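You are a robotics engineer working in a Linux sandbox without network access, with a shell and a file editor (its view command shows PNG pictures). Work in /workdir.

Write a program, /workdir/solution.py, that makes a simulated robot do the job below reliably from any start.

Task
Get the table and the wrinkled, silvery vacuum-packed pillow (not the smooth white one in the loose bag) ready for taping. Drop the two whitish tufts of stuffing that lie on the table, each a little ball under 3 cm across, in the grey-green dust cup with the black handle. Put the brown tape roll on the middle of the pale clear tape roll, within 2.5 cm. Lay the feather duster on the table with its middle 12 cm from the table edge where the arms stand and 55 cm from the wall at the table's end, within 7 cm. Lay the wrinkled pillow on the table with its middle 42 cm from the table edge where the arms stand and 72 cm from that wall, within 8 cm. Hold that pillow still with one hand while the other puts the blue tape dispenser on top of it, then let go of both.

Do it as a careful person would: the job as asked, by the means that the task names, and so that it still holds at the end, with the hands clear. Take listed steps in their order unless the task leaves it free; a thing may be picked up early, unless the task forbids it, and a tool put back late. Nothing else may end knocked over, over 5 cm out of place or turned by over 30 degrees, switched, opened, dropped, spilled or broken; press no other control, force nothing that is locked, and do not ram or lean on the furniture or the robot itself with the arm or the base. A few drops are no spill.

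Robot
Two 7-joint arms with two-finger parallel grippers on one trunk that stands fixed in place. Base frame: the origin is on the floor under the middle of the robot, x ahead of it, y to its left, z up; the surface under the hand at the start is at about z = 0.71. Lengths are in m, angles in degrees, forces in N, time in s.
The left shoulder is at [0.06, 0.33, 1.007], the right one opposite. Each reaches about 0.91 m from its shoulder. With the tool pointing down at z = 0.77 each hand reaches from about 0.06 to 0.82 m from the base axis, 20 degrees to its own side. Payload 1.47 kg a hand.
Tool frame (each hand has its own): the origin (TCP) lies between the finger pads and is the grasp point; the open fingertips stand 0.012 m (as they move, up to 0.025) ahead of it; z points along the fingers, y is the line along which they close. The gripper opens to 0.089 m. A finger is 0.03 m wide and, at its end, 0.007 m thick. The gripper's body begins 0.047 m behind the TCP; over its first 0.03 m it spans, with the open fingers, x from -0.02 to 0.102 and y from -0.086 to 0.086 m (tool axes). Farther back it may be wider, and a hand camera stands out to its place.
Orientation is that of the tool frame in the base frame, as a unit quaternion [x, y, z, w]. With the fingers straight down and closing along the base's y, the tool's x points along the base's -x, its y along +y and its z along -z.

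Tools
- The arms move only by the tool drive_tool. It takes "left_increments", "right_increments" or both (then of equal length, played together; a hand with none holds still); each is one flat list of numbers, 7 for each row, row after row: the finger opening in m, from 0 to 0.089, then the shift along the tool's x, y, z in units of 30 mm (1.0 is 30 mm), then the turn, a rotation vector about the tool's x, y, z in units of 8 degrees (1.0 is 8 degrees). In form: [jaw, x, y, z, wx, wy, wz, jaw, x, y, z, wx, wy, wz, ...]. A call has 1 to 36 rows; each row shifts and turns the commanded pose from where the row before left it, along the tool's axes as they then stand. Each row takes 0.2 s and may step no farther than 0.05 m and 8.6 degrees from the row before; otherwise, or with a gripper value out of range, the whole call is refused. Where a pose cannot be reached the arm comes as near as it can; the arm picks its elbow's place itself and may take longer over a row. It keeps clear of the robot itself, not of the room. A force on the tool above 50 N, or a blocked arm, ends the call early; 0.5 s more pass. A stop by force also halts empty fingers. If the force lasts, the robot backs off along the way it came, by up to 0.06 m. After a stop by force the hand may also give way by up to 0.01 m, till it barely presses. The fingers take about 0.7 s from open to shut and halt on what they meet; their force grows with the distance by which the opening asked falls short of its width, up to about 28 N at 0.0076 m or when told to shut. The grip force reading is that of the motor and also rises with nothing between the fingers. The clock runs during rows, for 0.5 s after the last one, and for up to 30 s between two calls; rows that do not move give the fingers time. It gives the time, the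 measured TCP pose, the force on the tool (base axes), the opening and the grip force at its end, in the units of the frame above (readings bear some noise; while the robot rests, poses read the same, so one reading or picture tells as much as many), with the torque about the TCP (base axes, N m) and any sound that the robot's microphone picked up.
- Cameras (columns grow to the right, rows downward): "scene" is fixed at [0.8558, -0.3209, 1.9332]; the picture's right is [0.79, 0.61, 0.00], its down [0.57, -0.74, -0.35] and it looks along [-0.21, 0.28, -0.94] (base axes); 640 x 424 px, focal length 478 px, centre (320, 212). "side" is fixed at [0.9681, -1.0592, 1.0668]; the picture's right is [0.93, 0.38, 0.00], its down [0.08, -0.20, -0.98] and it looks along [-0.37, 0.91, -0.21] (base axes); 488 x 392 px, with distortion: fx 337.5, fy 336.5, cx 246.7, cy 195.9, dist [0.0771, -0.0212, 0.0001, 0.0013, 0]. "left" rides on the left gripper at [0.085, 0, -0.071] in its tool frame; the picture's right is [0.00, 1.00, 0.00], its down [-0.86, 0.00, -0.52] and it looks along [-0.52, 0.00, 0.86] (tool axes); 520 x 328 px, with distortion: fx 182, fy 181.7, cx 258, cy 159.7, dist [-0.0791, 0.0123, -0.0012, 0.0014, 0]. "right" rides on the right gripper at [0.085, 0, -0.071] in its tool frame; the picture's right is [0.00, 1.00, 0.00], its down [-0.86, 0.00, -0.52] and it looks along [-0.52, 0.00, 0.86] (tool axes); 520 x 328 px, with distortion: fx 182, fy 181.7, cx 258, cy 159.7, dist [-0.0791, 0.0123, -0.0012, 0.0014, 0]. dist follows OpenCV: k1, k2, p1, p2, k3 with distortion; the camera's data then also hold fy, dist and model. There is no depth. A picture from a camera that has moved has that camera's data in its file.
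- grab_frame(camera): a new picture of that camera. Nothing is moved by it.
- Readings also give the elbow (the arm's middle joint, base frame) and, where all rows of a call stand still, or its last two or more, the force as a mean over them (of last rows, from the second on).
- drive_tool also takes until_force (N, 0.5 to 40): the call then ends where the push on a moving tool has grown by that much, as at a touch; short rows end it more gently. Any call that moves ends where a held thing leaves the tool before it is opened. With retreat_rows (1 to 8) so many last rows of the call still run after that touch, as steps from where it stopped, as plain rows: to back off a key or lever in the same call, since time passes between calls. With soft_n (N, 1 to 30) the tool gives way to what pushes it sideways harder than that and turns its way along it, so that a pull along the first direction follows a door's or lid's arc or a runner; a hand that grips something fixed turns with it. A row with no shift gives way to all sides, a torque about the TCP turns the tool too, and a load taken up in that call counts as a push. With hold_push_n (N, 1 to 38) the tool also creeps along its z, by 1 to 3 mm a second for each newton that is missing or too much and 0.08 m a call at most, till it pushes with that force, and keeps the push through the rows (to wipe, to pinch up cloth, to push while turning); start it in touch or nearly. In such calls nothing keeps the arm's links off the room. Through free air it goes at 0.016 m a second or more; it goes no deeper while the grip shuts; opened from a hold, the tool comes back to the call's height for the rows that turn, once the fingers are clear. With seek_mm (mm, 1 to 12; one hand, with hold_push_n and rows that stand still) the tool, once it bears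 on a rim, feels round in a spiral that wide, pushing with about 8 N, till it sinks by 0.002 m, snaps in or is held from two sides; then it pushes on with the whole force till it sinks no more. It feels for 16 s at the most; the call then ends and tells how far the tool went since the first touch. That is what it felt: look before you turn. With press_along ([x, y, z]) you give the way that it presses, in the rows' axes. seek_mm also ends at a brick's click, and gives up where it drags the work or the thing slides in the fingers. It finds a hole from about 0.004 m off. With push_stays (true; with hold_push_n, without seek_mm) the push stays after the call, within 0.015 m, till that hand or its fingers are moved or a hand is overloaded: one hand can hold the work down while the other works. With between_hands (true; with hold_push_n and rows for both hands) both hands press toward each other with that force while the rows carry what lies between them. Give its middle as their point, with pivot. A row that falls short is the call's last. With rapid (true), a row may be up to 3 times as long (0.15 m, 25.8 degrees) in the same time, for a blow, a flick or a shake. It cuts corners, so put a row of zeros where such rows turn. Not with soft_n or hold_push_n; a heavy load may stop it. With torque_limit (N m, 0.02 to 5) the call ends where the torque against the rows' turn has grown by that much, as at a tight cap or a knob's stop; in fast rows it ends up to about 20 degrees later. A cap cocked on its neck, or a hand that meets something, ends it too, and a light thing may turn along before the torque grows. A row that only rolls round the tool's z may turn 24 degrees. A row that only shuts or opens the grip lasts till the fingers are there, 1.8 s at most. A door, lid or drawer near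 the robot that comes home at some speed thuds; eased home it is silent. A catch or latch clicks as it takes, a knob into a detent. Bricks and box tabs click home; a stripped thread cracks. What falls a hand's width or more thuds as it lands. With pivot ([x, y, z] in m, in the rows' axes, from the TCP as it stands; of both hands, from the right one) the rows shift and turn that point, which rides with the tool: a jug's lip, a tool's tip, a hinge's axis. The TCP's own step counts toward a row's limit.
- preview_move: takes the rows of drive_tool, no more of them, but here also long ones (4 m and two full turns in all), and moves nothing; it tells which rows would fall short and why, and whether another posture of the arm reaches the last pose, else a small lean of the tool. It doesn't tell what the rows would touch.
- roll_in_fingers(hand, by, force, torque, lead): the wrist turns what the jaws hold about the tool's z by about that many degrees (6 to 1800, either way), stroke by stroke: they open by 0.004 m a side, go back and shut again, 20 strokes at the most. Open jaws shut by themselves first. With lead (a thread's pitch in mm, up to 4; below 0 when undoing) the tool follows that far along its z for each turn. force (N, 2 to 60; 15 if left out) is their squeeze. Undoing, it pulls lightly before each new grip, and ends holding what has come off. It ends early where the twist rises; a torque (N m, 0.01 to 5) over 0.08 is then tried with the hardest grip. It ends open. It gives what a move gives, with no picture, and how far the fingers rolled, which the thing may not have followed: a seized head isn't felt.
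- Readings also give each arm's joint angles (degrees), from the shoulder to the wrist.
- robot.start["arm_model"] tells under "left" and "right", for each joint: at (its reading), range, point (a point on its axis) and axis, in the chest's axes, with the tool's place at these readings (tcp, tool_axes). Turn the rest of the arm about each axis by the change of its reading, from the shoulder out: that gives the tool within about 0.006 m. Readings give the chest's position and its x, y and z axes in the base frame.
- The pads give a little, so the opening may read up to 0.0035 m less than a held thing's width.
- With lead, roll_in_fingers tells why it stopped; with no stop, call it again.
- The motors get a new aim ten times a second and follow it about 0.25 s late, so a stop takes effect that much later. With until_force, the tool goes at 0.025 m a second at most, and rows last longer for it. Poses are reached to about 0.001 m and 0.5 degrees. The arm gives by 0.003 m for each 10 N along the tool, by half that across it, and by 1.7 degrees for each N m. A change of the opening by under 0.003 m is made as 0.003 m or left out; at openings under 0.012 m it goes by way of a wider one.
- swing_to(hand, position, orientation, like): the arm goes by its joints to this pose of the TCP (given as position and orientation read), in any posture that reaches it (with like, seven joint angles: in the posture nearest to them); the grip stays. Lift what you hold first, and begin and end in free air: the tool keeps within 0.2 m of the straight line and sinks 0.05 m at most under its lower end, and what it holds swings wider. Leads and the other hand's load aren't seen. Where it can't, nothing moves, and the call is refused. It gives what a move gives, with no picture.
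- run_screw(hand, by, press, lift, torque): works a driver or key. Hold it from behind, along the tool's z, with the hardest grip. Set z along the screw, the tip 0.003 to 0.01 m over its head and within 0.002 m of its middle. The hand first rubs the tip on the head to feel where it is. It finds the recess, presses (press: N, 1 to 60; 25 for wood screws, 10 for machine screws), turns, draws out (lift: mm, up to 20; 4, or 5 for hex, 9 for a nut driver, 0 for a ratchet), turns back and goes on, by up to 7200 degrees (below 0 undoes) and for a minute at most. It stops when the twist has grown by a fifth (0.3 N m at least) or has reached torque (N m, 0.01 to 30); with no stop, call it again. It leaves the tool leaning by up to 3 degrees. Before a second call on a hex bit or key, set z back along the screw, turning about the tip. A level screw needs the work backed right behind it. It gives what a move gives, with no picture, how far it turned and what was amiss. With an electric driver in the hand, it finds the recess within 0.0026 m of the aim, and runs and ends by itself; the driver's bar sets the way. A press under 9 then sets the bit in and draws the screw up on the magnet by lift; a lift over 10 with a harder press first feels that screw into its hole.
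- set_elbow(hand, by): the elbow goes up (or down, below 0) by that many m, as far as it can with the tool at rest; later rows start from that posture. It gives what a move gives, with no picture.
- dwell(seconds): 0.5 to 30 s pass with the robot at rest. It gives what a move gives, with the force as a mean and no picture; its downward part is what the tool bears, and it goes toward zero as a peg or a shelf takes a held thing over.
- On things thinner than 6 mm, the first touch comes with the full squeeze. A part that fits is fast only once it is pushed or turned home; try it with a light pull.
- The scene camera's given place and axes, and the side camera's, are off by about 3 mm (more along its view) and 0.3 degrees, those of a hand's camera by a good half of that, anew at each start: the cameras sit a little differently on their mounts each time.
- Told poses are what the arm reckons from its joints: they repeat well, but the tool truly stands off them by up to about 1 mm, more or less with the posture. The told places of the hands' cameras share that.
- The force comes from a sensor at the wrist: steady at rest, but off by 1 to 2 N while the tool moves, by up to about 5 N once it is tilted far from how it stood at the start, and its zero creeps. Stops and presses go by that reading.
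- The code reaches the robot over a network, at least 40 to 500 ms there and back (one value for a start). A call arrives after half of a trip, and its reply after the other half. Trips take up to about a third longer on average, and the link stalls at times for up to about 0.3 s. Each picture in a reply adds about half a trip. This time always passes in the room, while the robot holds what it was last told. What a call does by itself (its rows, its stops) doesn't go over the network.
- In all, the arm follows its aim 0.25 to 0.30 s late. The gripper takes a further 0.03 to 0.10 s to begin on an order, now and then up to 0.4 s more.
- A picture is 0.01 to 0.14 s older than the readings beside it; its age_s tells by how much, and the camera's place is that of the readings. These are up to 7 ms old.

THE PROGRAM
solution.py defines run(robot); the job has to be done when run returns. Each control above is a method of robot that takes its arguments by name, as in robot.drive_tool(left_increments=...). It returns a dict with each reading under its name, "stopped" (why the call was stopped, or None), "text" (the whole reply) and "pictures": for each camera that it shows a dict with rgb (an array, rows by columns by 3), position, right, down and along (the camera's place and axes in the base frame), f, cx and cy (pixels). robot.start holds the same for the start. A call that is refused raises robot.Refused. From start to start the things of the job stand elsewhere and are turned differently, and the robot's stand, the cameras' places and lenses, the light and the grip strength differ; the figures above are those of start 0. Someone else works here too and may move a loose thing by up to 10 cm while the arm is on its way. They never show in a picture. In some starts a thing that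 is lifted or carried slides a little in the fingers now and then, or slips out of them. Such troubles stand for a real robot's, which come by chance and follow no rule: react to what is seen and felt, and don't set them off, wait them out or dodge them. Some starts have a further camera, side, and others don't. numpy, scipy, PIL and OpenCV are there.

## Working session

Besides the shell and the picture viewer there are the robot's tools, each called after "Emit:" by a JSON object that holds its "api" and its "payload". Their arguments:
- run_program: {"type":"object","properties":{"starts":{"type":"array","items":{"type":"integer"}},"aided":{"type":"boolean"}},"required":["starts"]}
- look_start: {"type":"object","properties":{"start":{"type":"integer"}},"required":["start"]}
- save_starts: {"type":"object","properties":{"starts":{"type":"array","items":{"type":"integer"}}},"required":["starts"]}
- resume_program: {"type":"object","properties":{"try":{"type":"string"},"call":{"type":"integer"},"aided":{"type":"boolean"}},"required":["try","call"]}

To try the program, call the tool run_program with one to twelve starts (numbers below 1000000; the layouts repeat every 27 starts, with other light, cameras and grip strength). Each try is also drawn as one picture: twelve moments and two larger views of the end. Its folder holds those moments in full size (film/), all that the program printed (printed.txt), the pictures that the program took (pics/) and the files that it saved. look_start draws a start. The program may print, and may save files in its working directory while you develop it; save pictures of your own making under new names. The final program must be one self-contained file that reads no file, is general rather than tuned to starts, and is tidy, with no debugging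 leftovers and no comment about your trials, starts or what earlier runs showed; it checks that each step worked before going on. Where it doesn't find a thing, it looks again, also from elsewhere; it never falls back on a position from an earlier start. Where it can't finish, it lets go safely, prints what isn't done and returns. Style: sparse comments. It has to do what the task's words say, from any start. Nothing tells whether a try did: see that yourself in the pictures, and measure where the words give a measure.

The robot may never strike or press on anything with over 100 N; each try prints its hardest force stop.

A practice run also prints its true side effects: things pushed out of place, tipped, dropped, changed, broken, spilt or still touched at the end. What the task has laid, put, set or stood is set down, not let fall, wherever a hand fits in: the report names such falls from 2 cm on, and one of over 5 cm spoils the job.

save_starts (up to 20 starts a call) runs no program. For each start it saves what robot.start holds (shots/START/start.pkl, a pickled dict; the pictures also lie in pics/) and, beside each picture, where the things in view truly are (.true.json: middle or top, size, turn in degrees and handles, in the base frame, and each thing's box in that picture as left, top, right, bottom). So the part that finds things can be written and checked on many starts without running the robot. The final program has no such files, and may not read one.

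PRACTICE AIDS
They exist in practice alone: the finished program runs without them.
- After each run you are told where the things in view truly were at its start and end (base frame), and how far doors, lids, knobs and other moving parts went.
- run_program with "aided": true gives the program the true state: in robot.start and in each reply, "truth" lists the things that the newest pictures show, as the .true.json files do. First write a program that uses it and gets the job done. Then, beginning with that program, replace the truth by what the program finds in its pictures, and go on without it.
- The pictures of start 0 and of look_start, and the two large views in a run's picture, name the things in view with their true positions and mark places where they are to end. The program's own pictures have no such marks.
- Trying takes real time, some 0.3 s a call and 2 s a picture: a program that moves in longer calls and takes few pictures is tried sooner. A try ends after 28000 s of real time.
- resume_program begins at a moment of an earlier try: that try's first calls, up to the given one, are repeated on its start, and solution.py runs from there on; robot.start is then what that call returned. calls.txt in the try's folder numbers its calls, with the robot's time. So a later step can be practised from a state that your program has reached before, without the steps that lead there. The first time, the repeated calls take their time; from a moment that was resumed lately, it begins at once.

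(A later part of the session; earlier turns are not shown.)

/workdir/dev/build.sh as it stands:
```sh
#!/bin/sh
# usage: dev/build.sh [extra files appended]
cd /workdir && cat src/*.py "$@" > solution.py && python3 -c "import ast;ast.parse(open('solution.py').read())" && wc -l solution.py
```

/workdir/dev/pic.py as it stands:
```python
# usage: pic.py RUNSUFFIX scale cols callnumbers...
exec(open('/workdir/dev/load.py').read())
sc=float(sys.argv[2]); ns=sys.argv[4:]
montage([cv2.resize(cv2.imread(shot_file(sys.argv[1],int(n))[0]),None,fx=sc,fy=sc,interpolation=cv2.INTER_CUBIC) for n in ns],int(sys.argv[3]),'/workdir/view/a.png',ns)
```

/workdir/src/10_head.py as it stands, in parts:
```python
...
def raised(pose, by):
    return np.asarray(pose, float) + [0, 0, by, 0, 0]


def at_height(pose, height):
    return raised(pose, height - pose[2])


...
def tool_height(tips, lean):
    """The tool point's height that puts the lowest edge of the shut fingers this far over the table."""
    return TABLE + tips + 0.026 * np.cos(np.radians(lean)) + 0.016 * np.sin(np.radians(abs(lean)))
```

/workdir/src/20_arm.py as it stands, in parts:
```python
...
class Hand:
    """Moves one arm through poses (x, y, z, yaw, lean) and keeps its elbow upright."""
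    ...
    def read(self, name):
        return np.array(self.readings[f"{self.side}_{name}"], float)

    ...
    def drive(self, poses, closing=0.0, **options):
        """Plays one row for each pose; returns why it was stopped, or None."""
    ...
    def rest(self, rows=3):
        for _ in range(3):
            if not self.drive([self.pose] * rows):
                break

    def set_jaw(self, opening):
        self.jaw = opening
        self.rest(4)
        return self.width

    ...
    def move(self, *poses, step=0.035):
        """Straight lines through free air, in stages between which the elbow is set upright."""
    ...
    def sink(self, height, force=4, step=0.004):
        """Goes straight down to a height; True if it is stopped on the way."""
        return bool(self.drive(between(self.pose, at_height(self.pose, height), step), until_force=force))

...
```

Emit:
{"api": "run_program", "payload": {"starts": [3,10,12], "aided": true}}

```text
start 3: the program ran to its end; ended at 1413 s after 923 calls; force stops 0; side effects: none; picture: runs/024_start3/film.png
truly, at the start (base frame, m): stuffing tuft middle [0.278, -0.195, 0.715], turned 171.0 degrees; dust cup middle [0.397, -0.374, 0.771], turned 97.0 degrees; stuffing tuft middle [0.622, -0.466, 0.715], turned 19.0 degrees; packing tape roll middle [0.559, 0.509, 0.734], turned 30.0 degrees; packing tape roll middle [0.346, 0.502, 0.734], turned -56.0 degrees; feather duster middle [0.93, 0.486, 0.727], turned -170.0 degrees; packing table back strip top [0.315, -0.15, 0.71], turned 90.0 degrees; vacuum-packed pillow middle [0.82, 0.041, 0.74]; packing table middle [0.64, -0.107, 0.355], turned 90.0 degrees; tape dispenser middle [0.323, 0.337, 0.74], turned -131.0 degrees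; packing tape roll middle [0.297, 0.357, 0.74], turned to 0.0 degrees (shut 0.0, open 360.0); tape brake middle [0.319, 0.389, 0.74], turned to -0.0 degrees (shut 0.0, open 2.0); shipping label middle [0.5, 0.24, 0.71], turned -98.0 degrees
truly, at the end (base frame, m): stuffing tuft middle [0.508, -0.448, 0.719], turned 44.0 degrees; dust cup middle [0.454, -0.399, 0.771], turned 98.0 degrees; stuffing tuft middle [0.468, -0.392, 0.718], turned -79.0 degrees; packing tape roll middle [0.347, 0.505, 0.782], turned 42.0 degrees; packing tape roll middle [0.347, 0.502, 0.734], turned -53.0 degrees; feather duster middle [0.306, 0.173, 0.727], turned -101.0 degrees; packing table back strip top [0.315, -0.15, 0.71], turned 90.0 degrees; vacuum-packed pillow middle [0.598, -0.025, 0.74]; packing table middle [0.64, -0.107, 0.355], turned 90.0 degrees; tape dispenser middle [0.237, 0.441, 0.74], turned 57.0 degrees; shipping label middle [0.5, 0.24, 0.71], turned -98.0 degrees; packing tape roll middle [0.211, 0.46, 0.74], turned to 30.3 degrees (shut 0.0, open 360.0); tape brake middle [0.187, 0.43, 0.74], turned to -0.0 degrees (shut 0.0, open 2.0)
truly, parts that move: packing tape roll turns from 0 (shut) to 360 (open) degrees: 0 at the start, 0 to 0 on the way, 0 at the end; tape brake turns from 0 (shut) to 2 (open) degrees: -0 at the start, -0 to 1.3 on the way, -0 at the end; packing tape roll turns from 0 (shut) to 360 (open) degrees: -0.4 at the start, -0.4 to -0.4 on the way, -0.4 at the end; packing tape roll turns from 0 (shut) to 360 (open) degrees: -0.4 at the start, -0.4 to -0.4 on the way, -0.4 at the end; packing tape roll turns from 0 (shut) to 360 (open) degrees: -0.3 at the start, -0.3 to -0.3 on the way, -0.3 at the end; packing tape roll turns from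 0 (shut) to 360 (open) degrees: 32.5 at the start, 32.5 to 32.5 on the way, 32.5 at the end; packing tape roll turns from 0 (shut) to 360 (open) degrees: 32.5 at the start, 32.5 to 32.5 on the way, 32.5 at the end; packing tape roll turns from 0 (shut) to 360 (open) degrees: 31.9 at the start, 31.3 to 31.9 on the way, 31.3 at the end
Trouble: the tuft slipped out of the fingers
Trouble: the brown roll slipped out of the fingers
Trouble: the tape dispenser slipped out of the fingers
Trouble: the feather duster slipped out of the fingers
Trouble: the fingers did not close on the tape dispenser
Trouble: the fingers did not close on the tape dispenser
Trouble: the fingers did not close on the tape dispenser
Trouble: the fingers did not close on the tape dispenser
Trouble: the fingers did not close on the tape dispenser
Trouble: the fingers did not close on the tape dispenser
Trouble: the fingers did not close on the tape dispenser
Not done: both tufts in the dust cup
Not done: the tape dispenser on the pillow

start 10: the program ran to its end; ended at 926 s after 493 calls; force stops 0; side effects: duster is still touched; picture: runs/024_start10/film.png
truly, at the start (base frame, m): stuffing tuft middle [0.319, -0.093, 0.715], turned -174.0 degrees; dust cup middle [0.351, -0.453, 0.771], turned 30.0 degrees; stuffing tuft middle [0.652, -0.362, 0.715], turned -14.0 degrees; packing tape roll middle [0.512, 0.288, 0.734], turned 72.0 degrees; packing tape roll middle [0.31, 0.46, 0.734], turned 75.0 degrees; feather duster middle [0.93, 0.386, 0.727], turned -170.0 degrees; packing table back strip top [0.315, -0.25, 0.71], turned 90.0 degrees; vacuum-packed pillow middle [0.82, -0.059, 0.74]; packing table middle [0.64, -0.207, 0.355], turned 90.0 degrees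; tape dispenser middle [0.363, 0.18, 0.74], turned 92.0 degrees; packing tape roll middle [0.395, 0.183, 0.74], turned to 0.0 degrees (shut 0.0, open 360.0); tape brake middle [0.4, 0.144, 0.74], turned to -0.0 degrees (shut 0.0, open 2.0); shipping label middle [0.5, 0.14, 0.71], turned -98.0 degrees
truly, at the end (base frame, m): stuffing tuft middle [0.385, -0.353, 0.719], turned 61.0 degrees; dust cup middle [0.324, -0.357, 0.771], turned 30.0 degrees; stuffing tuft middle [0.393, -0.383, 0.719], turned -57.0 degrees; packing tape roll middle [0.309, 0.461, 0.782], turned 80.0 degrees; packing tape roll middle [0.31, 0.46, 0.734], turned 75.0 degrees; feather duster middle [0.3, 0.077, 0.743], turned 153.0 degrees; packing table back strip top [0.315, -0.25, 0.71], turned 90.0 degrees; vacuum-packed pillow middle [0.606, -0.123, 0.74]; packing table middle [0.64, -0.207, 0.355], turned 90.0 degrees; tape dispenser middle [0.61, -0.092, 0.803], turned 107.0 degrees; shipping label middle [0.5, 0.14, 0.71], turned -98.0 degrees
truly, parts that move: packing tape roll turns from 0 (shut) to 360 (open) degrees: 0 at the start, 0 to 0 on the way, 0 at the end; tape brake turns from 0 (shut) to 2 (open) degrees: -0 at the start, -0 to -0 on the way, -0 at the end; packing tape roll turns from 0 (shut) to 360 (open) degrees: 0.4 at the start, 0.4 to 0.4 on the way, 0.4 at the end; packing tape roll turns from 0 (shut) to 360 (open) degrees: 0.4 at the start, 0.4 to 0.4 on the way, 0.4 at the end; packing tape roll turns from 0 (shut) to 360 (open) degrees: 0.3 at the start, 0.3 to 0.3 on the way, 0.3 at the end; packing tape roll turns from 0 (shut) to 360 (open) degrees: 2.8 at the start, 2.8 to 2.8 on the way, 2.8 at the end; packing tape roll turns from 0 (shut) to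 360 (open) degrees: 17.8 at the start, 17.8 to 17.9 on the way, 17.9 at the end; packing tape roll turns from 0 (shut) to 360 (open) degrees: 18.1 at the start, 18.1 to 18.6 on the way, 18.6 at the end
Trouble: the tuft slipped out of the fingers
Trouble: the brown roll slipped out of the fingers
Trouble: the tape dispenser slipped out of the fingers
Trouble: the feather duster slipped out of the fingers
Trouble: the left hand met something on its way down

start 12: the program ran to its end; ended at 689 s after 419 calls; force stops 2, the hardest at 50 N; side effects: none; picture: runs/024_start12/film.png
truly, at the start (base frame, m): stuffing tuft middle [0.504, -0.148, 0.715], turned -113.0 degrees; dust cup middle [0.401, -0.383, 0.771], turned 67.0 degrees; stuffing tuft middle [0.425, -0.143, 0.715], turned -150.0 degrees; packing tape roll middle [0.534, 0.525, 0.734], turned 22.0 degrees; packing tape roll middle [0.295, 0.554, 0.734], turned -37.0 degrees; feather duster middle [0.93, 0.486, 0.727], turned -170.0 degrees; packing table back strip top [0.315, -0.15, 0.71], turned 90.0 degrees; vacuum-packed pillow middle [0.82, 0.041, 0.74]; packing table middle [0.64, -0.107, 0.355], turned 90.0 degrees; tape dispenser middle [0.344, 0.387, 0.74], turned -48.0 degrees; packing tape roll middle [0.321, 0.364, 0.74], turned to 0.0 degrees (shut 0.0, open 360.0); tape brake middle [0.292, 0.39, 0.74], turned to -0.0 degrees (shut 0.0, open 2.0)
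truly, at the end (base frame, m): stuffing tuft middle [0.469, -0.399, 0.719], turned 25.0 degrees; dust cup middle [0.401, -0.383, 0.771], turned 67.0 degrees; stuffing tuft middle [0.467, -0.382, 0.72], turned -40.0 degrees; packing tape roll middle [0.293, 0.556, 0.782], turned 13.0 degrees; packing tape roll middle [0.295, 0.554, 0.734], turned -37.0 degrees; feather duster middle [0.307, 0.158, 0.727], turned -101.0 degrees; packing table back strip top [0.315, -0.15, 0.71], turned 90.0 degrees; vacuum-packed pillow middle [0.603, -0.027, 0.74]; packing table middle [0.64, -0.107, 0.355], turned 90.0 degrees; tape dispenser middle [0.601, 0.011, 0.803], turned 46.0 degrees; shipping label middle [0.5, 0.24, 0.71], turned -98.0 degrees; packing tape roll middle [0.579, 0.035, 0.802], turned to 96.1 degrees (shut 0.0, open 360.0); tape brake middle [0.549, 0.01, 0.801], turned to -0.0 degrees (shut 0.0, open 2.0)
truly, parts that move: packing tape roll turns from 0 (shut) to 360 (open) degrees: 0 at the start, 0 to 0 on the way, 0 at the end; tape brake turns from 0 (shut) to 2 (open) degrees: -0 at the start, -0 to 1.6 on the way, -0 at the end; packing tape roll turns from 0 (shut) to 360 (open) degrees: 0.5 at the start, 0.5 to 0.5 on the way, 0.5 at the end; packing tape roll turns from 0 (shut) to 360 (open) degrees: 0.5 at the start, 0.5 to 0.5 on the way, 0.5 at the end; packing tape roll turns from 0 (shut) to 360 (open) degrees: 0.6 at the start, 0.6 to 0.6 on the way, 0.6 at the end; packing tape roll turns from 0 (shut) to 360 (open) degrees: 97.5 at the start, 97.5 to 97.5 on the way, 97.5 at the end; packing tape roll turns from 0 (shut) to 360 (open) degrees: 96.9 at the start, 96.9 to 96.9 on the way, 96.9 at the end; packing tape roll turns from 0 (shut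) to 360 (open) degrees: 96.9 at the start, 96.9 to 96.9 on the way, 96.9 at the end
Trouble: the tuft slipped out of the fingers
Trouble: the brown roll slipped out of the fingers
Trouble: the tape dispenser slipped out of the fingers
Trouble: the feather duster slipped out of the fingers
```

```bash
cd /workdir && for s in 3 10 12; do echo "=== $s"; grep -vE "set_jaw|check_around.*False|sink . .*False|recover|sweep|> (drop_tuft |take|put)| land " runs/024_start$s/log.txt | cut -c1-140 | awk 'NR>3' | head -75; done
```

```text
=== 3
  59.0 #51  > pick_tuft R <tuft 0.623,-0.467 y0 b0.000 s0.77 e1>
  69.8 #53   spot_tuft R [0.623 -0.467] -> <tuft 0.623,-0.467 y0 b0.000 s0.81 e1>
  72.3 #55   check_around . R -> True
  74.8 #57   spot_tuft R [0.623 -0.467] -> <tuft 0.622,-0.467 y0 b0.000 s0.87 e1>
  96.8 #63  pick_tuft  -> True
 100.6 #64   INJECT slip <tuft 0.538,-0.443 y-49 b0.148 s1.00 e87>
 100.6 #65   SOUND ['heard: thud']
 104.0 #65  ! drop_tuft R: Slipped the tuft slipped out of the fingers
 104.0 #65 ! drop_tufts : Slipped the tuft slipped out of the fingers
 110.7 #71 > drop_tufts 
 110.7 #71  > pick_tuft R <tuft 0.538,-0.444 y-49 b0.000 s0.00 e87>
 110.7 #71  pick_tuft  -> False
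 110.7 #71  > pick_tuft R <tuft 0.278,-0.193 y0 b0.000 s0.45 e2>
 117.7 #77   spot_tuft R [0.278 -0.193] -> None
 117.7 #77  pick_tuft  -> False
 117.7 #77  > pick_tuft R <tuft 0.200,-0.191 y0 b0.000 s0.34 e78>
 120.0 #79   spot_tuft R [0.200 -0.191] -> None
 120.0 #79  pick_tuft  -> False
 120.0 #79  > pick_tuft R <tuft 0.494,-0.661 y0 b0.000 s0.30 e270>
 120.0 #79  pick_tuft  -> False
 120.0 #79 > drop_tufts 
 165.9 #121  > pick_tuft R <tuft 0.279,-0.194 y0 b0.000 s0.56 e1>
 175.3 #125   spot_tuft R [0.279 -0.194] -> None
 175.3 #125  pick_tuft  -> False
 175.3 #125  > pick_tuft R <tuft 0.465,-0.564 y0 b0.000 s0.39 e172>
 183.6 #131   spot_tuft R [0.465 -0.564] -> <tuft 0.465,-0.563 y0 b0.000 s0.46 e171>
 232.9 #138   ! take R <tuft 0.465,-0.563 y0 b0.000 s0.46 e171> [0.465 -0.563 0.736 -0.000 0.000]: Missed the fingers did not close on the t
 234.2 #140   spot_tuft R [0.465 -0.563] -> None
 234.2 #140  pick_tuft  -> False
 234.2 #140  > pick_tuft R <tuft 0.444,-0.577 y0 b0.000 s0.37 e187>
 235.8 #142   spot_tuft R [0.444 -0.577] -> None
 235.8 #142  pick_tuft  -> False
 235.8 #142  > pick_tuft R <tuft 0.200,-0.190 y0 b0.000 s0.31 e79>
 244.1 #148   spot_tuft R [0.200 -0.190] -> None
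 244.1 #148  pick_tuft  -> False
 244.1 #148  > pick_tuft R <tuft 0.200,-0.571 y0 b0.000 s0.29 e322>
 244.1 #148  pick_tuft  -> False
 244.1 #148 > drop_tufts 
 288.9 #189  > pick_tuft R <tuft 0.278,-0.195 y0 b0.000 s0.58 e0>
 295.2 #191   spot_tuft R [0.278 -0.195] -> <tuft 0.280,-0.196 y0 b0.000 s0.64 e2>
 301.4 #196   check_around . R -> True
 305.3 #198   spot_tuft R [0.280 -0.196] -> <tuft 0.280,-0.196 y0 b0.000 s0.70 e2>
 318.1 #204  pick_tuft  -> True
 323.9 #206   observe R dust cup -> <cup 0.454,-0.400 y93 b0.000 s0.94 e1> held <tuft 0.510,-0.438 y-97 b0.167 s1.00 e1>
 336.1 #212  > pick_tuft R <tuft 0.453,-0.656 y0 b0.000 s0.38 e224>
 336.1 #212  pick_tuft  -> False
 336.1 #212  > pick_tuft R <tuft 0.830,-0.546 y0 b0.000 s0.37 e338>
 340.1 #214   spot_tuft R [0.830 -0.546] -> None
 340.1 #214  pick_tuft  -> False
 340.1 #214 > drop_tufts 
 374.2 #244  > pick_tuft R <tuft 0.200,-0.013 y0 b0.000 s0.32 e464>
 382.6 #248   spot_tuft R [0.200 -0.013] -> None
 382.6 #248  pick_tuft  -> False
 382.6 #248  > pick_tuft R <tuft 0.828,-0.366 y0 b0.000 s0.28 e331>
 391.0 #252   spot_tuft R [0.828 -0.366] -> None
 391.0 #252  pick_tuft  -> False
 391.0 #252 > stack_rolls 
 391.0 #252  > pick L brown roll
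 399.9 #257   observe L brown roll -> <brown 0.558,0.514 y0 b0.000 s0.92 e5>
 414.3 #263  INJECT slip <brown 0.343,0.501 y-0 b0.085 s1.00 e3>
 417.7 #264 ! stack_rolls : Slipped the brown roll slipped out of the fingers
 425.4 #272 locate brown roll -> <brown 0.351,0.493 y0 b0.048 s0.88 e4>
 425.4 #272 > stack_rolls 
 425.4 #272  > pick L brown roll
 426.8 #274   observe L brown roll -> <brown 0.351,0.491 y0 b0.048 s0.71 e2>
 429.1 #276   check_around . L -> True
 434.0 #281   observe L brown roll -> <brown 0.351,0.492 y0 b0.048 s0.74 e3>
 446.6 #288  observe L pale roll -> <pale 0.347,0.504 y0 b0.000 s0.90 e3> held <brown 0.303,0.486 y-0 b0.085 s1.00 e0>
 454.1 #293    sink L 0.782 2.500 0.003 -> True z0.7969 F-0.1 w0.0173
 461.7 #300 locate brown roll -> <brown 0.346,0.507 y0 b0.048 s0.91 e3>
 461.7 #300 > lay_duster 
 463.1 #302  check_around [0.303 0.159 0.250 0.710] -> True
 463.1 #302  > pick L tape dispenser
 466.7 #304   observe L tape dispenser -> <dispenser 0.325,0.343 y-126 b0.000 s0.96 e6>
 478.7 #309  > set_aside L .
=== 10
  78.9 #52  > pick_tuft R <tuft 0.654,-0.361 y0 b0.000 s0.98 e2>
  91.3 #54   spot_tuft R [0.654 -0.361] -> <tuft 0.654,-0.361 y0 b0.000 s1.02 e2>
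 111.7 #59  pick_tuft  -> True
 116.2 #60   INJECT slip <tuft 0.423,-0.468 y44 b0.160 s1.00 e252>
 116.2 #61   SOUND ['heard: thud']
 119.7 #61  ! drop_tuft R: Slipped the tuft slipped out of the fingers
 119.7 #61 ! drop_tufts : Slipped the tuft slipped out of the fingers
 125.2 #65 > drop_tufts 
 125.2 #65  > pick_tuft R <tuft 0.423,-0.468 y44 b0.000 s0.00 e253>
 125.2 #65  pick_tuft  -> False
 125.2 #65  > pick_tuft R <tuft 0.316,-0.091 y0 b0.000 s0.62 e3>
 134.8 #72   spot_tuft R [0.316 -0.091] -> <tuft 0.315,-0.089 y0 b0.000 s0.70 e6>
 151.9 #78  pick_tuft  -> True
 159.8 #82   observe R dust cup -> <cup 0.321,-0.357 y32 b0.000 s0.96 e3> held <tuft 0.407,-0.476 y17 b0.170 s1.00 e5>
 164.0 #85   observe R dust cup -> <cup 0.322,-0.359 y33 b0.000 s0.95 e3> held <tuft 0.380,-0.376 y17 b0.170 s1.00 e4>
 178.7 #91  > pick_tuft R <tuft 0.508,0.216 y0 b0.000 s0.33 e603>
 178.7 #91  pick_tuft  -> False
 178.7 #91  > pick_tuft R <tuft 0.484,0.222 y0 b0.000 s0.31 e604>
 178.7 #91  pick_tuft  -> False
 178.7 #91 > drop_tufts 
 235.6 #131  > pick_tuft R <tuft 0.447,-0.497 y0 b0.000 s0.86 e2>
 243.4 #133   spot_tuft R [0.447 -0.497] -> <tuft 0.448,-0.497 y0 b0.000 s0.95 e2>
 249.2 #137   check_around . R -> True
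 251.9 #139   spot_tuft R [0.448 -0.497] -> <tuft 0.448,-0.497 y0 b0.000 s0.98 e2>
 274.8 #145  pick_tuft  -> True
 279.6 #147   observe R dust cup -> <cup 0.322,-0.360 y33 b0.000 s0.96 e4> held <tuft 0.386,-0.375 y62 b0.170 s1.00 e2>
 294.1 #153 > stack_rolls 
 294.1 #153  > pick L brown roll
 298.8 #156   observe L brown roll -> <brown 0.513,0.288 y0 b0.000 s0.92 e1>
 302.1 #158   check_around . L -> True
 306.8 #161   observe L brown roll -> <brown 0.513,0.289 y0 b0.000 s0.91 e1>
 321.4 #167  INJECT slip <brown 0.434,0.343 y0 b0.085 s1.00 e96>
 325.1 #168 ! stack_rolls : Slipped the brown roll slipped out of the fingers
 335.4 #176 locate brown roll -> <brown 0.440,0.368 y0 b0.000 s0.95 e1>
 335.4 #176 > stack_rolls 
 335.4 #176  > pick L brown roll
 337.8 #178   observe L brown roll -> <brown 0.440,0.368 y0 b0.000 s0.99 e1>
 341.6 #180   check_around . L -> True
 346.8 #183   observe L brown roll -> <brown 0.440,0.368 y0 b0.000 s0.99 e1>
 365.3 #190  observe L pale roll -> <pale 0.310,0.461 y0 b0.000 s0.91 e1> held <brown 0.261,0.462 y0 b0.073 s1.00 e1>
 374.8 #195    sink L 0.782 2.500 0.003 -> True z0.7966 F0.0 w0.0171
 384.4 #202 locate brown roll -> <brown 0.310,0.461 y0 b0.048 s0.90 e1>
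 384.4 #202 > lay_duster 
 398.3 #212  check_around [0.303 0.053 0.250 0.710] -> True
 398.3 #212  > pick L tape dispenser
 405.8 #217   observe L tape dispenser -> <dispenser 0.363,0.178 y93 b0.000 s0.95 e2>
 418.8 #222  > set_aside L .
 420.7 #223   INJECT slip <dispenser 0.415,0.248 y93 b0.065 s1.00 e86>
 420.7 #224   SOUND ['heard: click']
 424.5 #224  ! set_aside L .: Slipped the tape dispenser slipped out of the fingers
 424.5 #224 ! lay_duster : Slipped the tape dispenser slipped out of the fingers
 429.3 #227 > lay_duster 
 446.1 #240   locate tape dispenser -> <dispenser 0.436,0.280 y113 b0.000 s0.94 e2>
 446.1 #240  check_around [0.303 0.053 0.250 0.710] -> True
 446.1 #240  > pick L feather duster
 451.9 #242   observe L feather duster -> <duster 0.926,0.383 y9 b0.000 s1.00 e5>
 470.5 #251    locate_pillow  -> <pillow 0.823,-0.061 y101 b0.000 s0.12 e3>
 470.5 #251   check_around . L -> True
 479.9 #254   observe L feather duster -> <duster 0.920,0.385 y11 b0.000 s1.00 e10>
 500.8 #260  INJECT slip <duster 0.652,0.211 y-37 b0.091 s1.00 e329>
 504.8 #261 ! lay_duster : Slipped the feather duster slipped out of the fingers
 518.2 #270 locate feather duster -> <duster 0.666,0.228 y-37 b0.058 s0.72 e15>
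 518.2 #270 > lay_duster 
 537.3 #280  check_around [0.303 0.053 0.250 0.710] -> True
 537.3 #280  > pick L feather duster
 540.7 #282   observe L feather duster -> <duster 0.740,0.217 y-29 b0.058 s0.83 e60>
 545.0 #285   observe L feather duster -> <duster 0.741,0.215 y-29 b0.058 s0.79 e61>
 561.1 #295    locate_pillow  -> <pillow 0.825,-0.058 y102 b0.000 s0.12 e5>
 561.1 #295   check_around . L -> True
 569.2 #298   observe L feather duster -> <duster 0.755,0.213 y-26 b0.058 s0.80 e75>
 590.3 #305  observe L -> None held <duster 0.303,0.053 y-80 b0.148 s1.00 e67>
 597.4 #308   sink L 0.760 -> True z0.8336 F0.3 w0.0171
 599.1 #309  ! put L [0.293 0.112 0.740 -80 0.000]: Failed the left hand met something on its way down
 599.1 #309 ! lay_duster : Failed the left hand met something on its way down
 600.2 #310  > set_aside L
=== 12
  58.5 #48  > pick_tuft R <tuft 0.504,-0.148 y0 b0.000 s1.01 e1>
  72.3 #51   spot_tuft R [0.504 -0.148] -> <tuft 0.503,-0.148 y0 b0.000 s1.04 e1>
  91.9 #58  pick_tuft  -> True
  95.0 #59   INJECT slip <tuft 0.479,-0.272 y30 b0.148 s1.00 e127>
  95.0 #60   SOUND ['heard: thud']
  98.4 #60  ! drop_tuft R: Slipped the tuft slipped out of the fingers
  98.4 #60 ! drop_tufts : Slipped the tuft slipped out of the fingers
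 103.2 #64 > drop_tufts 
 103.2 #64  > pick_tuft R <tuft 0.479,-0.273 y30 b0.000 s0.00 e127>
 106.8 #67   spot_tuft R [0.479 -0.273] -> <tuft 0.512,-0.252 y0 b0.000 s0.95 e1>
 109.0 #69   spot_tuft R [0.512 -0.252] -> <tuft 0.513,-0.252 y0 b0.000 s0.97 e1>
 125.6 #75  pick_tuft  -> True
 129.3 #77   observe R dust cup -> <cup 0.401,-0.387 y69 b0.000 s0.96 e4> held <tuft 0.461,-0.368 y38 b0.170 s1.00 e2>
 141.5 #83  > pick_tuft R <tuft 0.425,-0.143 y0 b0.000 s0.72 e0>
 143.9 #85   spot_tuft R [0.425 -0.143] -> <tuft 0.425,-0.143 y0 b0.000 s0.92 e0>
 155.6 #90    STOP drive_tool stopped in row 8 (right hand): the force on the tool passed its limit at 50 N (the readings are from after the
 159.2 #91     STOP drive_tool stopped in row 2 (right hand): the force on the tool passed its limit at 50 N (the readings are from after th
 162.6 #93  pick_tuft  -> True
 166.8 #95   observe R dust cup -> <cup 0.400,-0.389 y67 b0.000 s0.92 e6> held <tuft 0.460,-0.367 y54 b0.169 s1.00 e3>
 173.7 #99    SOUND ['heard: thud']
 178.7 #101 > stack_rolls 
 178.7 #101  > pick L brown roll
 186.1 #106   observe L brown roll -> <brown 0.538,0.523 y0 b0.000 s0.91 e4>
 203.9 #112  INJECT slip <brown 0.442,0.528 y-0 b0.085 s1.00 e92>
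 207.3 #113 ! stack_rolls : Slipped the brown roll slipped out of the fingers
 214.7 #120 locate brown roll -> <brown 0.457,0.500 y0 b0.000 s0.87 e2>
 214.7 #120 > stack_rolls 
 214.7 #120  > pick L brown roll
 216.4 #122   observe L brown roll -> <brown 0.456,0.502 y0 b0.000 s0.50 e3>
 219.0 #124   check_around . L -> True
 222.5 #126   observe L brown roll -> <brown 0.455,0.502 y0 b0.000 s0.49 e4>
 239.4 #135  observe L pale roll -> <pale 0.294,0.555 y0 b0.000 s0.98 e1> held <brown 0.256,0.525 y0 b0.085 s1.00 e1>
 247.0 #140    sink L 0.782 2.500 0.003 -> True z0.7976 F-0.1 w0.0167
 254.7 #147 locate brown roll -> <brown 0.294,0.556 y0 b0.048 s0.79 e1>
 254.7 #147 > lay_duster 
 256.1 #149  check_around [0.304 0.147 0.250 0.710] -> True
 256.1 #149  > pick L tape dispenser
 261.4 #153   observe L tape dispenser -> <dispenser 0.344,0.388 y-46 b0.000 s0.98 e1>
 273.1 #159  > set_aside L .
 275.5 #160   INJECT slip <dispenser 0.404,0.418 y-46 b0.121 s1.00 e68>
 275.5 #161   SOUND ['heard: thud, click, click']
 278.7 #161  ! set_aside L .: Slipped the tape dispenser slipped out of the fingers
 278.7 #161 ! lay_duster : Slipped the tape dispenser slipped out of the fingers
 282.0 #164 > lay_duster 
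 292.3 #175   locate tape dispenser -> <dispenser 0.430,0.261 y-26 b0.000 s0.86 e4>
 292.3 #175  check_around [0.304 0.147 0.250 0.710] -> True
 292.3 #175  > pick L tape dispenser
 296.2 #177   observe L tape dispenser -> <dispenser 0.429,0.259 y-19 b0.000 s0.82 e2>
 302.0 #180    SOUND ['heard: click']
 307.3 #182  > set_aside L .
 310.4 #184   observe L -> None held <dispenser 0.518,0.464 y-25 b0.040 s1.00 e10>
 317.1 #188     sink L 0.746 2.500 0.003 -> True z0.7611 F-0.8 w0.0219
 322.1 #191  > pick L feather duster
 325.0 #193   observe L feather duster -> <duster 0.926,0.483 y9 b0.000 s1.00 e5>
 341.2 #203    locate_pillow  -> <pillow 0.818,0.035 y100 b0.000 s0.12 e6>
 341.2 #203   check_around . L -> True
 352.8 #209   observe L feather duster -> <duster 0.929,0.485 y10 b0.000 s1.00 e1>
 371.0 #215  INJECT slip <duster 0.617,0.252 y-52 b0.091 s1.00 e391>
 375.0 #216 ! lay_duster : Slipped the feather duster slipped out of the fingers
 387.1 #227 locate feather duster -> <duster 0.613,0.256 y-53 b0.058 s0.96 e5>
 387.1 #227 > lay_duster 
 404.3 #237  check_around [0.304 0.147 0.250 0.710] -> True
 404.3 #237  > pick L feather duster
 407.8 #239   observe L feather duster -> <duster 0.611,0.260 y-51 b0.058 s0.98 e9>
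 422.4 #250    locate_pillow  -> <pillow 0.820,0.043 y103 b0.000 s0.12 e2>
 422.4 #250   check_around . L -> True
 430.9 #253   observe L feather duster -> <duster 0.611,0.260 y-51 b0.058 s0.98 e9>
 452.4 #260  observe L -> None held <duster 0.304,0.147 y80 b0.090 s1.00 e12>
 460.9 #264    sink L 0.726 2.500 0.003 -> True z0.7462 F0.7 w0.0400
 471.8 #273 locate feather duster -> <duster 0.308,0.153 y78 b0.000 s0.98 e5>
 471.8 #273 > lay_pillow 
 491.8 #289  check_around . -> True
 491.8 #289  > press_pillow R [0.782 0.031 0.792 27 24] 0.080 5
 511.2 #300    sink R 0.767 2 0.004 -> True z0.7892 F0.8 w0.0799
 513.5 #302    sink R 0.767 2 0.004 -> True z0.7886 F1.3 w0.0799
```

```bash
cd /workdir; sed -n '85,95p' runs/024_start12/calls.txt; grep -E "#(8[5-9]|9[0-3]) " runs/024_start12/log.txt | cut -c1-260; python3 - <<'E'
import json
L=json.load(open('runs/024_start12/log.json'))
for s in L['shots']:
    if 83<s['n']<97: print(s['n'],s['right_position'],s['right_joint angles'],[ (t['centre'],t.get('size')) for t in s['truth'] if 'tuft' in t['name']])
E
python3 dev/pic.py 024_start3 1.3 2 77 125 191 198
```

```text
85 144.0 s grab_frame
86 145.5 s swing_to
87 146.9 s drive_tool
88 154.7 s drive_tool
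89 155.6 s drive_tool
90 159.2 s drive_tool
91 160.0 s drive_tool
92 161.4 s drive_tool
93 162.6 s drive_tool
94 166.8 s drive_tool
95 166.9 s grab_frame
 143.9 #85   spot_tuft R [0.425 -0.143] -> <tuft 0.425,-0.143 y0 b0.000 s0.92 e0>
 143.9 #85   check_around . R -> False
 143.9 #85   > take R <tuft 0.425,-0.143 y0 b0.000 s0.92 e0> [0.425 -0.143 0.736 15 0.000]
 155.6 #89    sink R 0.736 -> False z0.7364 F0.2 w0.0505
 155.6 #90    STOP drive_tool stopped in row 8 (right hand): the force on the tool passed its limit at 50 N (the readings are from after the stop); the commanded pose is now the me
 159.2 #91     STOP drive_tool stopped in row 2 (right hand): the force on the tool passed its limit at 50 N (the readings are from after the stop); the commanded pose is now the me
 161.4 #92    set_jaw R 0.000 -> 0.006 z0.7373 F3.8 w0.0057
 162.6 #93  pick_tuft  -> True
 162.6 #93  > drop_tuft R
85 [0.3523, -0.1627, 0.8826] [7.1, -20.4, 22.9, 150.8, 10.0, 48.7, 7.4] [([0.469, -0.399, 0.719], [0.02, 0.019, 0.014]), ([0.425, -0.143, 0.715], [0.02, 0.015, 0.013])]
95 [0.4592, -0.3664, 0.9072] [15.8, -9.2, -20.4, 136.6, -4.4, 52.2, -70.5] [([0.469, -0.399, 0.719], [0.02, 0.019, 0.014]), ([0.457, -0.368, 0.885], [0.02, 0.015, 0.013])]
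```

View /workdir/view/a.png

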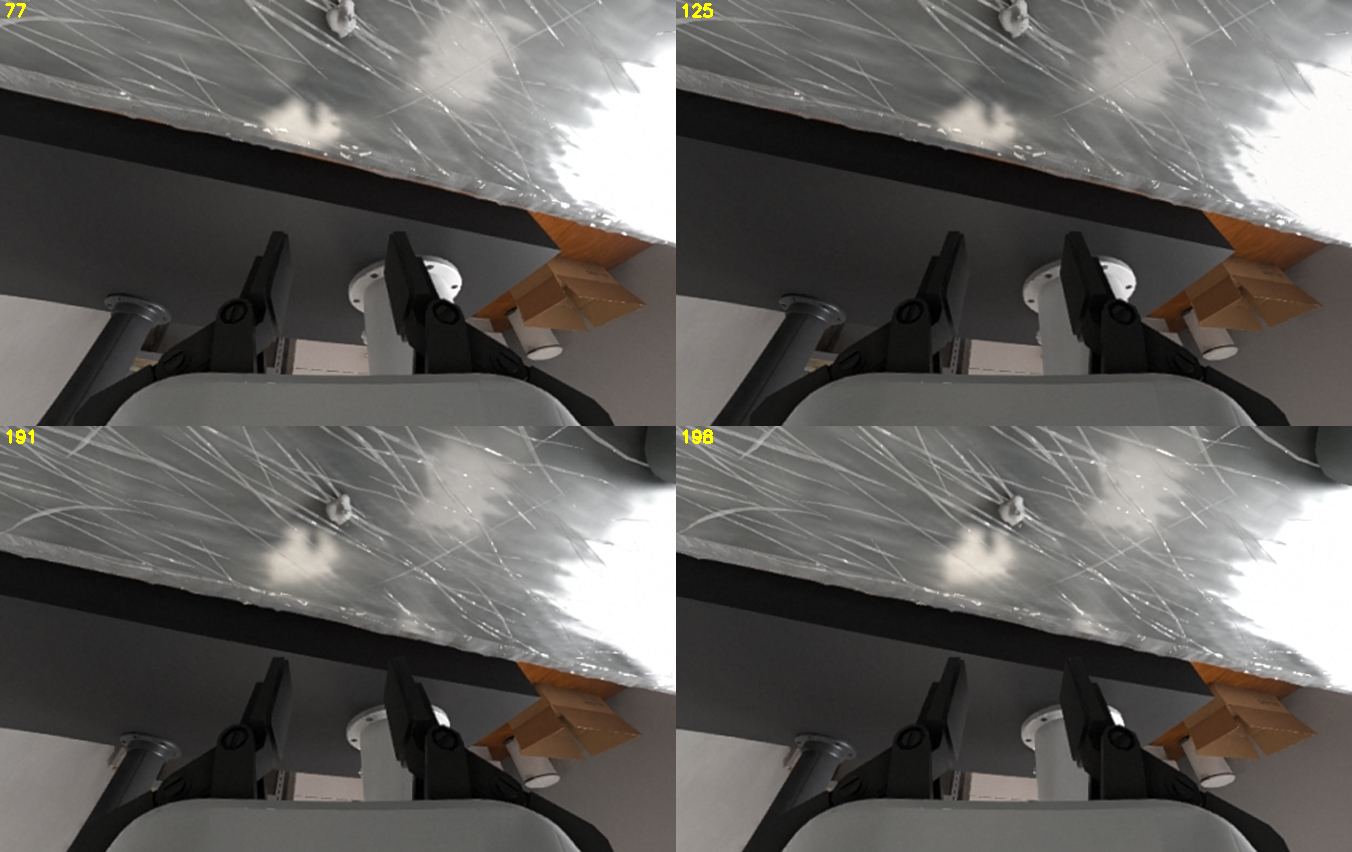

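```bash
cd /workdir && cat > /tmp/e9.py <<'E'


def run(robot):
    st=dict(robot.start); h=Hand(robot,'right',st); h.jaw=.05
    def show(tag,s=None): print(tag,'z%.4f'%h.read('position')[2],h.read('force'),h.read('wrist_torque'),'w%.4f g%.1f'%(h.width,h.read('grip_force')),(s or '')[:75],flush=True)
    show('start')
    for jaw in (.035,.025,.021,.018,.015,.012,.009,.006,0,0):
        h.jaw=jaw; s=h.drive([h.pose]*3); show(jaw,s)
        if jaw in (.025,.015,.009): 
            r=robot.grab_frame(camera='right'); print([(t['centre'],t['yaw']) for t in r['truth'] if 'tuft' in t['name']][-1])
E
dev/build.sh /tmp/e9.py
```

```text
1580 solution.py
```

Emit:
{"api": "resume_program", "payload": {"try": "024_start12", "call": 88, "aided": true}}

```text
start 12: the program ran to its end; ended at 168 s after 13 calls; force stops 1, the hardest at 50 N; side effects: fluff is still touched; picture: runs/025_start12/film.png
truly, at the start (base frame, m): stuffing tuft middle [0.504, -0.148, 0.715], turned -113.0 degrees; dust cup middle [0.401, -0.383, 0.771], turned 67.0 degrees; stuffing tuft middle [0.425, -0.143, 0.715], turned -150.0 degrees; packing tape roll middle [0.534, 0.525, 0.734], turned 22.0 degrees; packing tape roll middle [0.295, 0.554, 0.734], turned -37.0 degrees; feather duster middle [0.93, 0.486, 0.727], turned -170.0 degrees; packing table back strip top [0.315, -0.15, 0.71], turned 90.0 degrees; vacuum-packed pillow middle [0.82, 0.041, 0.74]; packing table middle [0.64, -0.107, 0.355], turned 90.0 degrees; tape dispenser middle [0.344, 0.387, 0.74], turned -48.0 degrees; packing tape roll middle [0.321, 0.364, 0.74], turned to 0.0 degrees (shut 0.0, open 360.0); tape brake middle [0.292, 0.39, 0.74], turned to -0.0 degrees (shut 0.0,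 open 2.0)
truly, at the end (base frame, m): stuffing tuft middle [0.469, -0.399, 0.719], turned 25.0 degrees; dust cup middle [0.401, -0.383, 0.771], turned 67.0 degrees; stuffing tuft middle [0.427, -0.142, 0.715], turned -145.0 degrees; packing tape roll middle [0.534, 0.525, 0.734], turned 22.0 degrees; packing tape roll middle [0.295, 0.554, 0.734], turned -37.0 degrees; feather duster middle [0.93, 0.486, 0.727], turned -170.0 degrees; packing table back strip top [0.315, -0.15, 0.71], turned 90.0 degrees; vacuum-packed pillow middle [0.82, 0.041, 0.74]; packing table middle [0.64, -0.107, 0.355], turned 90.0 degrees; tape dispenser middle [0.344, 0.387, 0.74], turned -48.0 degrees; packing tape roll middle [0.321, 0.364, 0.74], turned to 0.0 degrees (shut 0.0, open 360.0); tape brake middle [0.292, 0.39, 0.74], turned to -0.0 degrees (shut 0.0, open 2.0); shipping label middle [0.5, 0.24, 0.71], turned -98.0 degrees
truly, parts that move: packing tape roll turns from 0 (shut) to 360 (open) degrees: 0 at the start, 0 to 0 on the way, 0 at the end; tape brake turns from 0 (shut) to 2 (open) degrees: -0 at the start, -0 to -0 on the way, -0 at the end
start z0.7410 [ 0.  -0.1  0.1] [0.01 0.01 0.02] w0.0505 g0.1 
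0.035 z0.7410 [-0.2  0.   0.1] [-0.01 -0.02  0.02] w0.0351 g0.0 
0.025 z0.7410 [-0.1 -0.3  0.2] [ 0.04 -0.01  0.02] w0.0251 g0.0 
([0.425, -0.143, 0.715], -150.0)
0.021 z0.7410 [0. 0. 0.] [0.   0.01 0.02] w0.0213 g0.1 
0.018 z0.7410 [-0.2 -0.1  0.1] [ 0.01 -0.01  0.02] w0.0184 g0.0 
0.015 z0.7410 [ 0.  -0.2  0.1] [0.02 0.   0.02] w0.0151 g0.0 
([0.425, -0.143, 0.715], -151.0)
0.012 z0.7411 [ 0.2 -0.1  0.1] [0.02 0.03 0.02] w0.0124 g0.1 
0.009 z0.7428 [0. 1. 3.] [ 0.09 -0.02  0.  ] w0.0084 g0.1 stopped in row 2 (right hand): the force on the tool passed its limit at 50
([0.424, -0.141, 0.715], -154.0)
0.006 z0.7430 [-0.2 -0.5  4.3] [ 0.   -0.01  0.01] w0.0065 g0.3 
0 z0.7424 [0.5 0.2 3.6] [0.04 0.   0.01] w0.0041 g19.8 
0 z0.7425 [0.4 0.3 4.1] [0.01 0.01 0.01] w0.0041 g19.1
```

Emit:
{"api": "resume_program", "payload": {"try": "024_start12", "call": 89, "aided": true}}

```text
start 12: the program ran to its end; ended at 169 s after 13 calls; force stops 0; side effects: fluff is still touched; picture: runs/026_start12/film.png
truly, at the start (base frame, m): stuffing tuft middle [0.504, -0.148, 0.715], turned -113.0 degrees; dust cup middle [0.401, -0.383, 0.771], turned 67.0 degrees; stuffing tuft middle [0.425, -0.143, 0.715], turned -150.0 degrees; packing tape roll middle [0.534, 0.525, 0.734], turned 22.0 degrees; packing tape roll middle [0.295, 0.554, 0.734], turned -37.0 degrees; feather duster middle [0.93, 0.486, 0.727], turned -170.0 degrees; packing table back strip top [0.315, -0.15, 0.71], turned 90.0 degrees; vacuum-packed pillow middle [0.82, 0.041, 0.74]; packing table middle [0.64, -0.107, 0.355], turned 90.0 degrees; tape dispenser middle [0.344, 0.387, 0.74], turned -48.0 degrees; packing tape roll middle [0.321, 0.364, 0.74], turned to 0.0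 degrees (shut 0.0, open 360.0); tape brake middle [0.292, 0.39, 0.74], turned to -0.0 degrees (shut 0.0, open 2.0)
truly, at the end (base frame, m): dust cup middle [0.401, -0.383, 0.771], turned 67.0 degrees; stuffing tuft middle [0.424, -0.142, 0.718], turned -155.0 degrees; packing tape roll middle [0.534, 0.525, 0.734], turned 22.0 degrees; packing tape roll middle [0.295, 0.554, 0.734], turned -37.0 degrees; feather duster middle [0.93, 0.486, 0.727], turned -170.0 degrees; packing table back strip top [0.315, -0.15, 0.71], turned 90.0 degrees; vacuum-packed pillow middle [0.82, 0.041, 0.74]; packing table middle [0.64, -0.107, 0.355], turned 90.0 degrees; tape dispenser middle [0.344, 0.387, 0.74], turned -48.0 degrees; packing tape roll middle [0.321, 0.364, 0.74], turned to 0.0 degrees (shut 0.0, open 360.0); tape brake middle [0.292, 0.39, 0.74], turned to -0.0 degrees (shut 0.0, open 2.0); shipping label middle [0.5, 0.24, 0.71], turned -98.0 degrees
truly, parts that move: packing tape roll turns from 0 (shut) to 360 (open) degrees: 0 at the start, 0 to 0 on the way, 0 at the end; tape brake turns from 0 (shut) to 2 (open) degrees: -0 at the start, -0 to -0 on the way, -0 at the end
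start z0.7375 [-0.1 -0.1  0.2] [0.02 0.   0.01] w0.0505 g0.1 
0.035 z0.7374 [ 0.  -0.4  0.2] [0.06 0.01 0.01] w0.0351 g0.0 
0.025 z0.7374 [ 0.  -0.3  0.2] [0.03 0.01 0.01] w0.0251 g0.0 
([0.425, -0.143, 0.715], -150.0)
0.021 z0.7374 [ 0.  -0.3  0.2] [0.04 0.   0.01] w0.0213 g0.1 
0.018 z0.7374 [ 0.  -0.2  0.2] [0.03 0.01 0.01] w0.0184 g0.0 
0.015 z0.7374 [ 0.  -0.2  0.3] [0.02 0.01 0.01] w0.0157 g0.2 
([0.424, -0.142, 0.715], -151.0)
0.012 z0.7375 [ 0.  -0.2  0.5] [ 0.01 -0.01  0.01] w0.0119 g2.9 
0.009 z0.7377 [-0.3 -0.6  0.9] [0.05 0.01 0.01] w0.0097 g3.6 
([0.424, -0.142, 0.716], -160.0)
0.006 z0.7377 [ 0.2 -0.2  0.1] [0.03 0.02 0.01] w0.0076 g4.4 
0 z0.7377 [ 0.1 -0.3  0.1] [0.04 0.01 0.01] w0.0057 g20.8 
0 z0.7377 [ 0.  -0.2  0. ] [0.03 0.   0.01] w0.0057 g20.4
```

```bash
cd /workdir && cat > /tmp/e9.py <<'E'


def run(robot):
    st=dict(robot.start); h=Hand(robot,'right',st); h.jaw=.05
    rng=np.random.default_rng(1)
    for mode in 'ABC':
      out=mode
      for k in range(10):
        h.jaw=.05; h.move(at_height(h.pose,.77),step=.015)
        r=robot.grab_frame(camera='right'); T=[t for t in r['truth'] if 'tuft' in t['name'] and t['centre'][1]>-.25][-1]
        p=np.array([*(np.array(T['centre'][:2])+rng.normal(0,.0015,2)),tool_height(.0015 if mode=='A' else .001,0),-30+13*k,0])
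        h.move(at_height(p,.77)); h.move(p,step=.01); s=[]
        if mode!='A':
            h.set_jaw(.028); t=h.sink(p[2]-.004,1.5,.001); s.append('t' if t else 'n'); s.append('%.1f'%h.upward_force)
        z=(h.read('position')[2]-tool_height(0,0))*1000
        if mode=='C': s.append('SPIKE' if '50 N' in (h.drive([h.pose]*3,closing=.005) or '') else '')
        h.jaw=0.; s.append('SPIKE' if '50 N' in (h.drive([h.pose]*5) or '') else '')
        h.rest(); out+=f' | {z:.1f} {"".join(s)} w{h.width*1000:.1f} F{h.upward_force:.1f}'
        h.move(raised(h.pose,.003)); h.set_jaw(.05)
      print(out,flush=True)
E
dev/build.sh /tmp/e9.py
```

```text
1590 solution.py
```

Emit:
{"api": "resume_program", "payload": {"try": "024_start12", "call": 89, "aided": true}}

```text
start 12: the program ran to its end; ended at 521 s after 290 calls; force stops 0; side effects: none; picture: runs/027_start12/film.png
truly, at the start (base frame, m): stuffing tuft middle [0.504, -0.148, 0.715], turned -113.0 degrees; dust cup middle [0.401, -0.383, 0.771], turned 67.0 degrees; stuffing tuft middle [0.425, -0.143, 0.715], turned -150.0 degrees; packing tape roll middle [0.534, 0.525, 0.734], turned 22.0 degrees; packing tape roll middle [0.295, 0.554, 0.734], turned -37.0 degrees; feather duster middle [0.93, 0.486, 0.727], turned -170.0 degrees; packing table back strip top [0.315, -0.15, 0.71], turned 90.0 degrees; vacuum-packed pillow middle [0.82, 0.041, 0.74]; packing table middle [0.64, -0.107, 0.355], turned 90.0 degrees; tape dispenser middle [0.344, 0.387, 0.74], turned -48.0 degrees; packing tape roll middle [0.321, 0.364, 0.74], turned to 0.0 degrees (shut 0.0, open 360.0); tape brake middle [0.292, 0.39, 0.74], turned to -0.0 degrees (shut 0.0, open 2.0)
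truly, at the end (base frame, m): dust cup middle [0.401, -0.383, 0.771], turned 67.0 degrees; stuffing tuft middle [0.393, -0.164, 0.715], turned 60.0 degrees; packing tape roll middle [0.534, 0.525, 0.734], turned 22.0 degrees; packing tape roll middle [0.295, 0.554, 0.734], turned -37.0 degrees; feather duster middle [0.93, 0.486, 0.727], turned -170.0 degrees; packing table back strip top [0.315, -0.15, 0.71], turned 90.0 degrees; vacuum-packed pillow middle [0.82, 0.041, 0.74]; packing table middle [0.64, -0.107, 0.355], turned 90.0 degrees; tape dispenser middle [0.344, 0.387, 0.74], turned -48.0 degrees; packing tape roll middle [0.321, 0.364, 0.74], turned to 0.0 degrees (shut 0.0, open 360.0); tape brake middle [0.292, 0.39, 0.74], turned to -0.0 degrees (shut 0.0, open 2.0); shipping label middle [0.5, 0.24, 0.71], turned -98.0 degrees
truly, parts that move: packing tape roll turns from 0 (shut) to 360 (open) degrees: 0 at the start, 0 to 0 on the way, 0 at the end; tape brake turns from 0 (shut) to 2 (open) degrees: -0 at the start, -0 to -0 on the way, -0 at the end
A | 1.3  w5.9 F0.2 | 2.0  w8.4 F0.0 | 1.5  w5.9 F0.1 | 1.6  w5.9 F0.1 | 1.8  w7.3 F1.5 | 2.5  w5.9 F0.0 | 2.1  w7.3 F0.1 | 2.4  w5.9 F-0.1 | 2.9  w7.3 F0.0 | 3.1  w7.3 F0.1
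B | -0.6 t-0.1 w9.2 F0.4 | -0.5 t0.1 w7.6 F0.2 | -0.4 t0.3 w7.6 F0.4 | -0.5 t0.9 w7.6 F0.1 | -0.6 t0.0 w7.6 F0.0 | -0.6 t0.8 w7.6 F0.6 | -0.4 t0.9 w7.6 F0.0 | -0.7 t0.0 w7.6 F0.1 | -0.5 t0.3 w7.6 F-0.1 | -0.3 t0.1 w7.6 F-0.1
C | -0.6 t0.0 w5.7 F-0.1 | -0.5 t-0.3 w5.9 F1.5 | -0.4 t0.2 w7.6 F-0.3 | -0.5 t0.5 w7.6 F-0.2 | -0.4 t0.7 w5.7 F-0.3 | -0.4 t0.4 w6.5 F0.0 | -0.6 t0.1 w5.7 F-0.1 | -0.8 t0.0 w6.7 F1.9 | -0.6 t0.3 w5.9 F-0.1 | -0.4 t0.1 w5.9 F0.6
```

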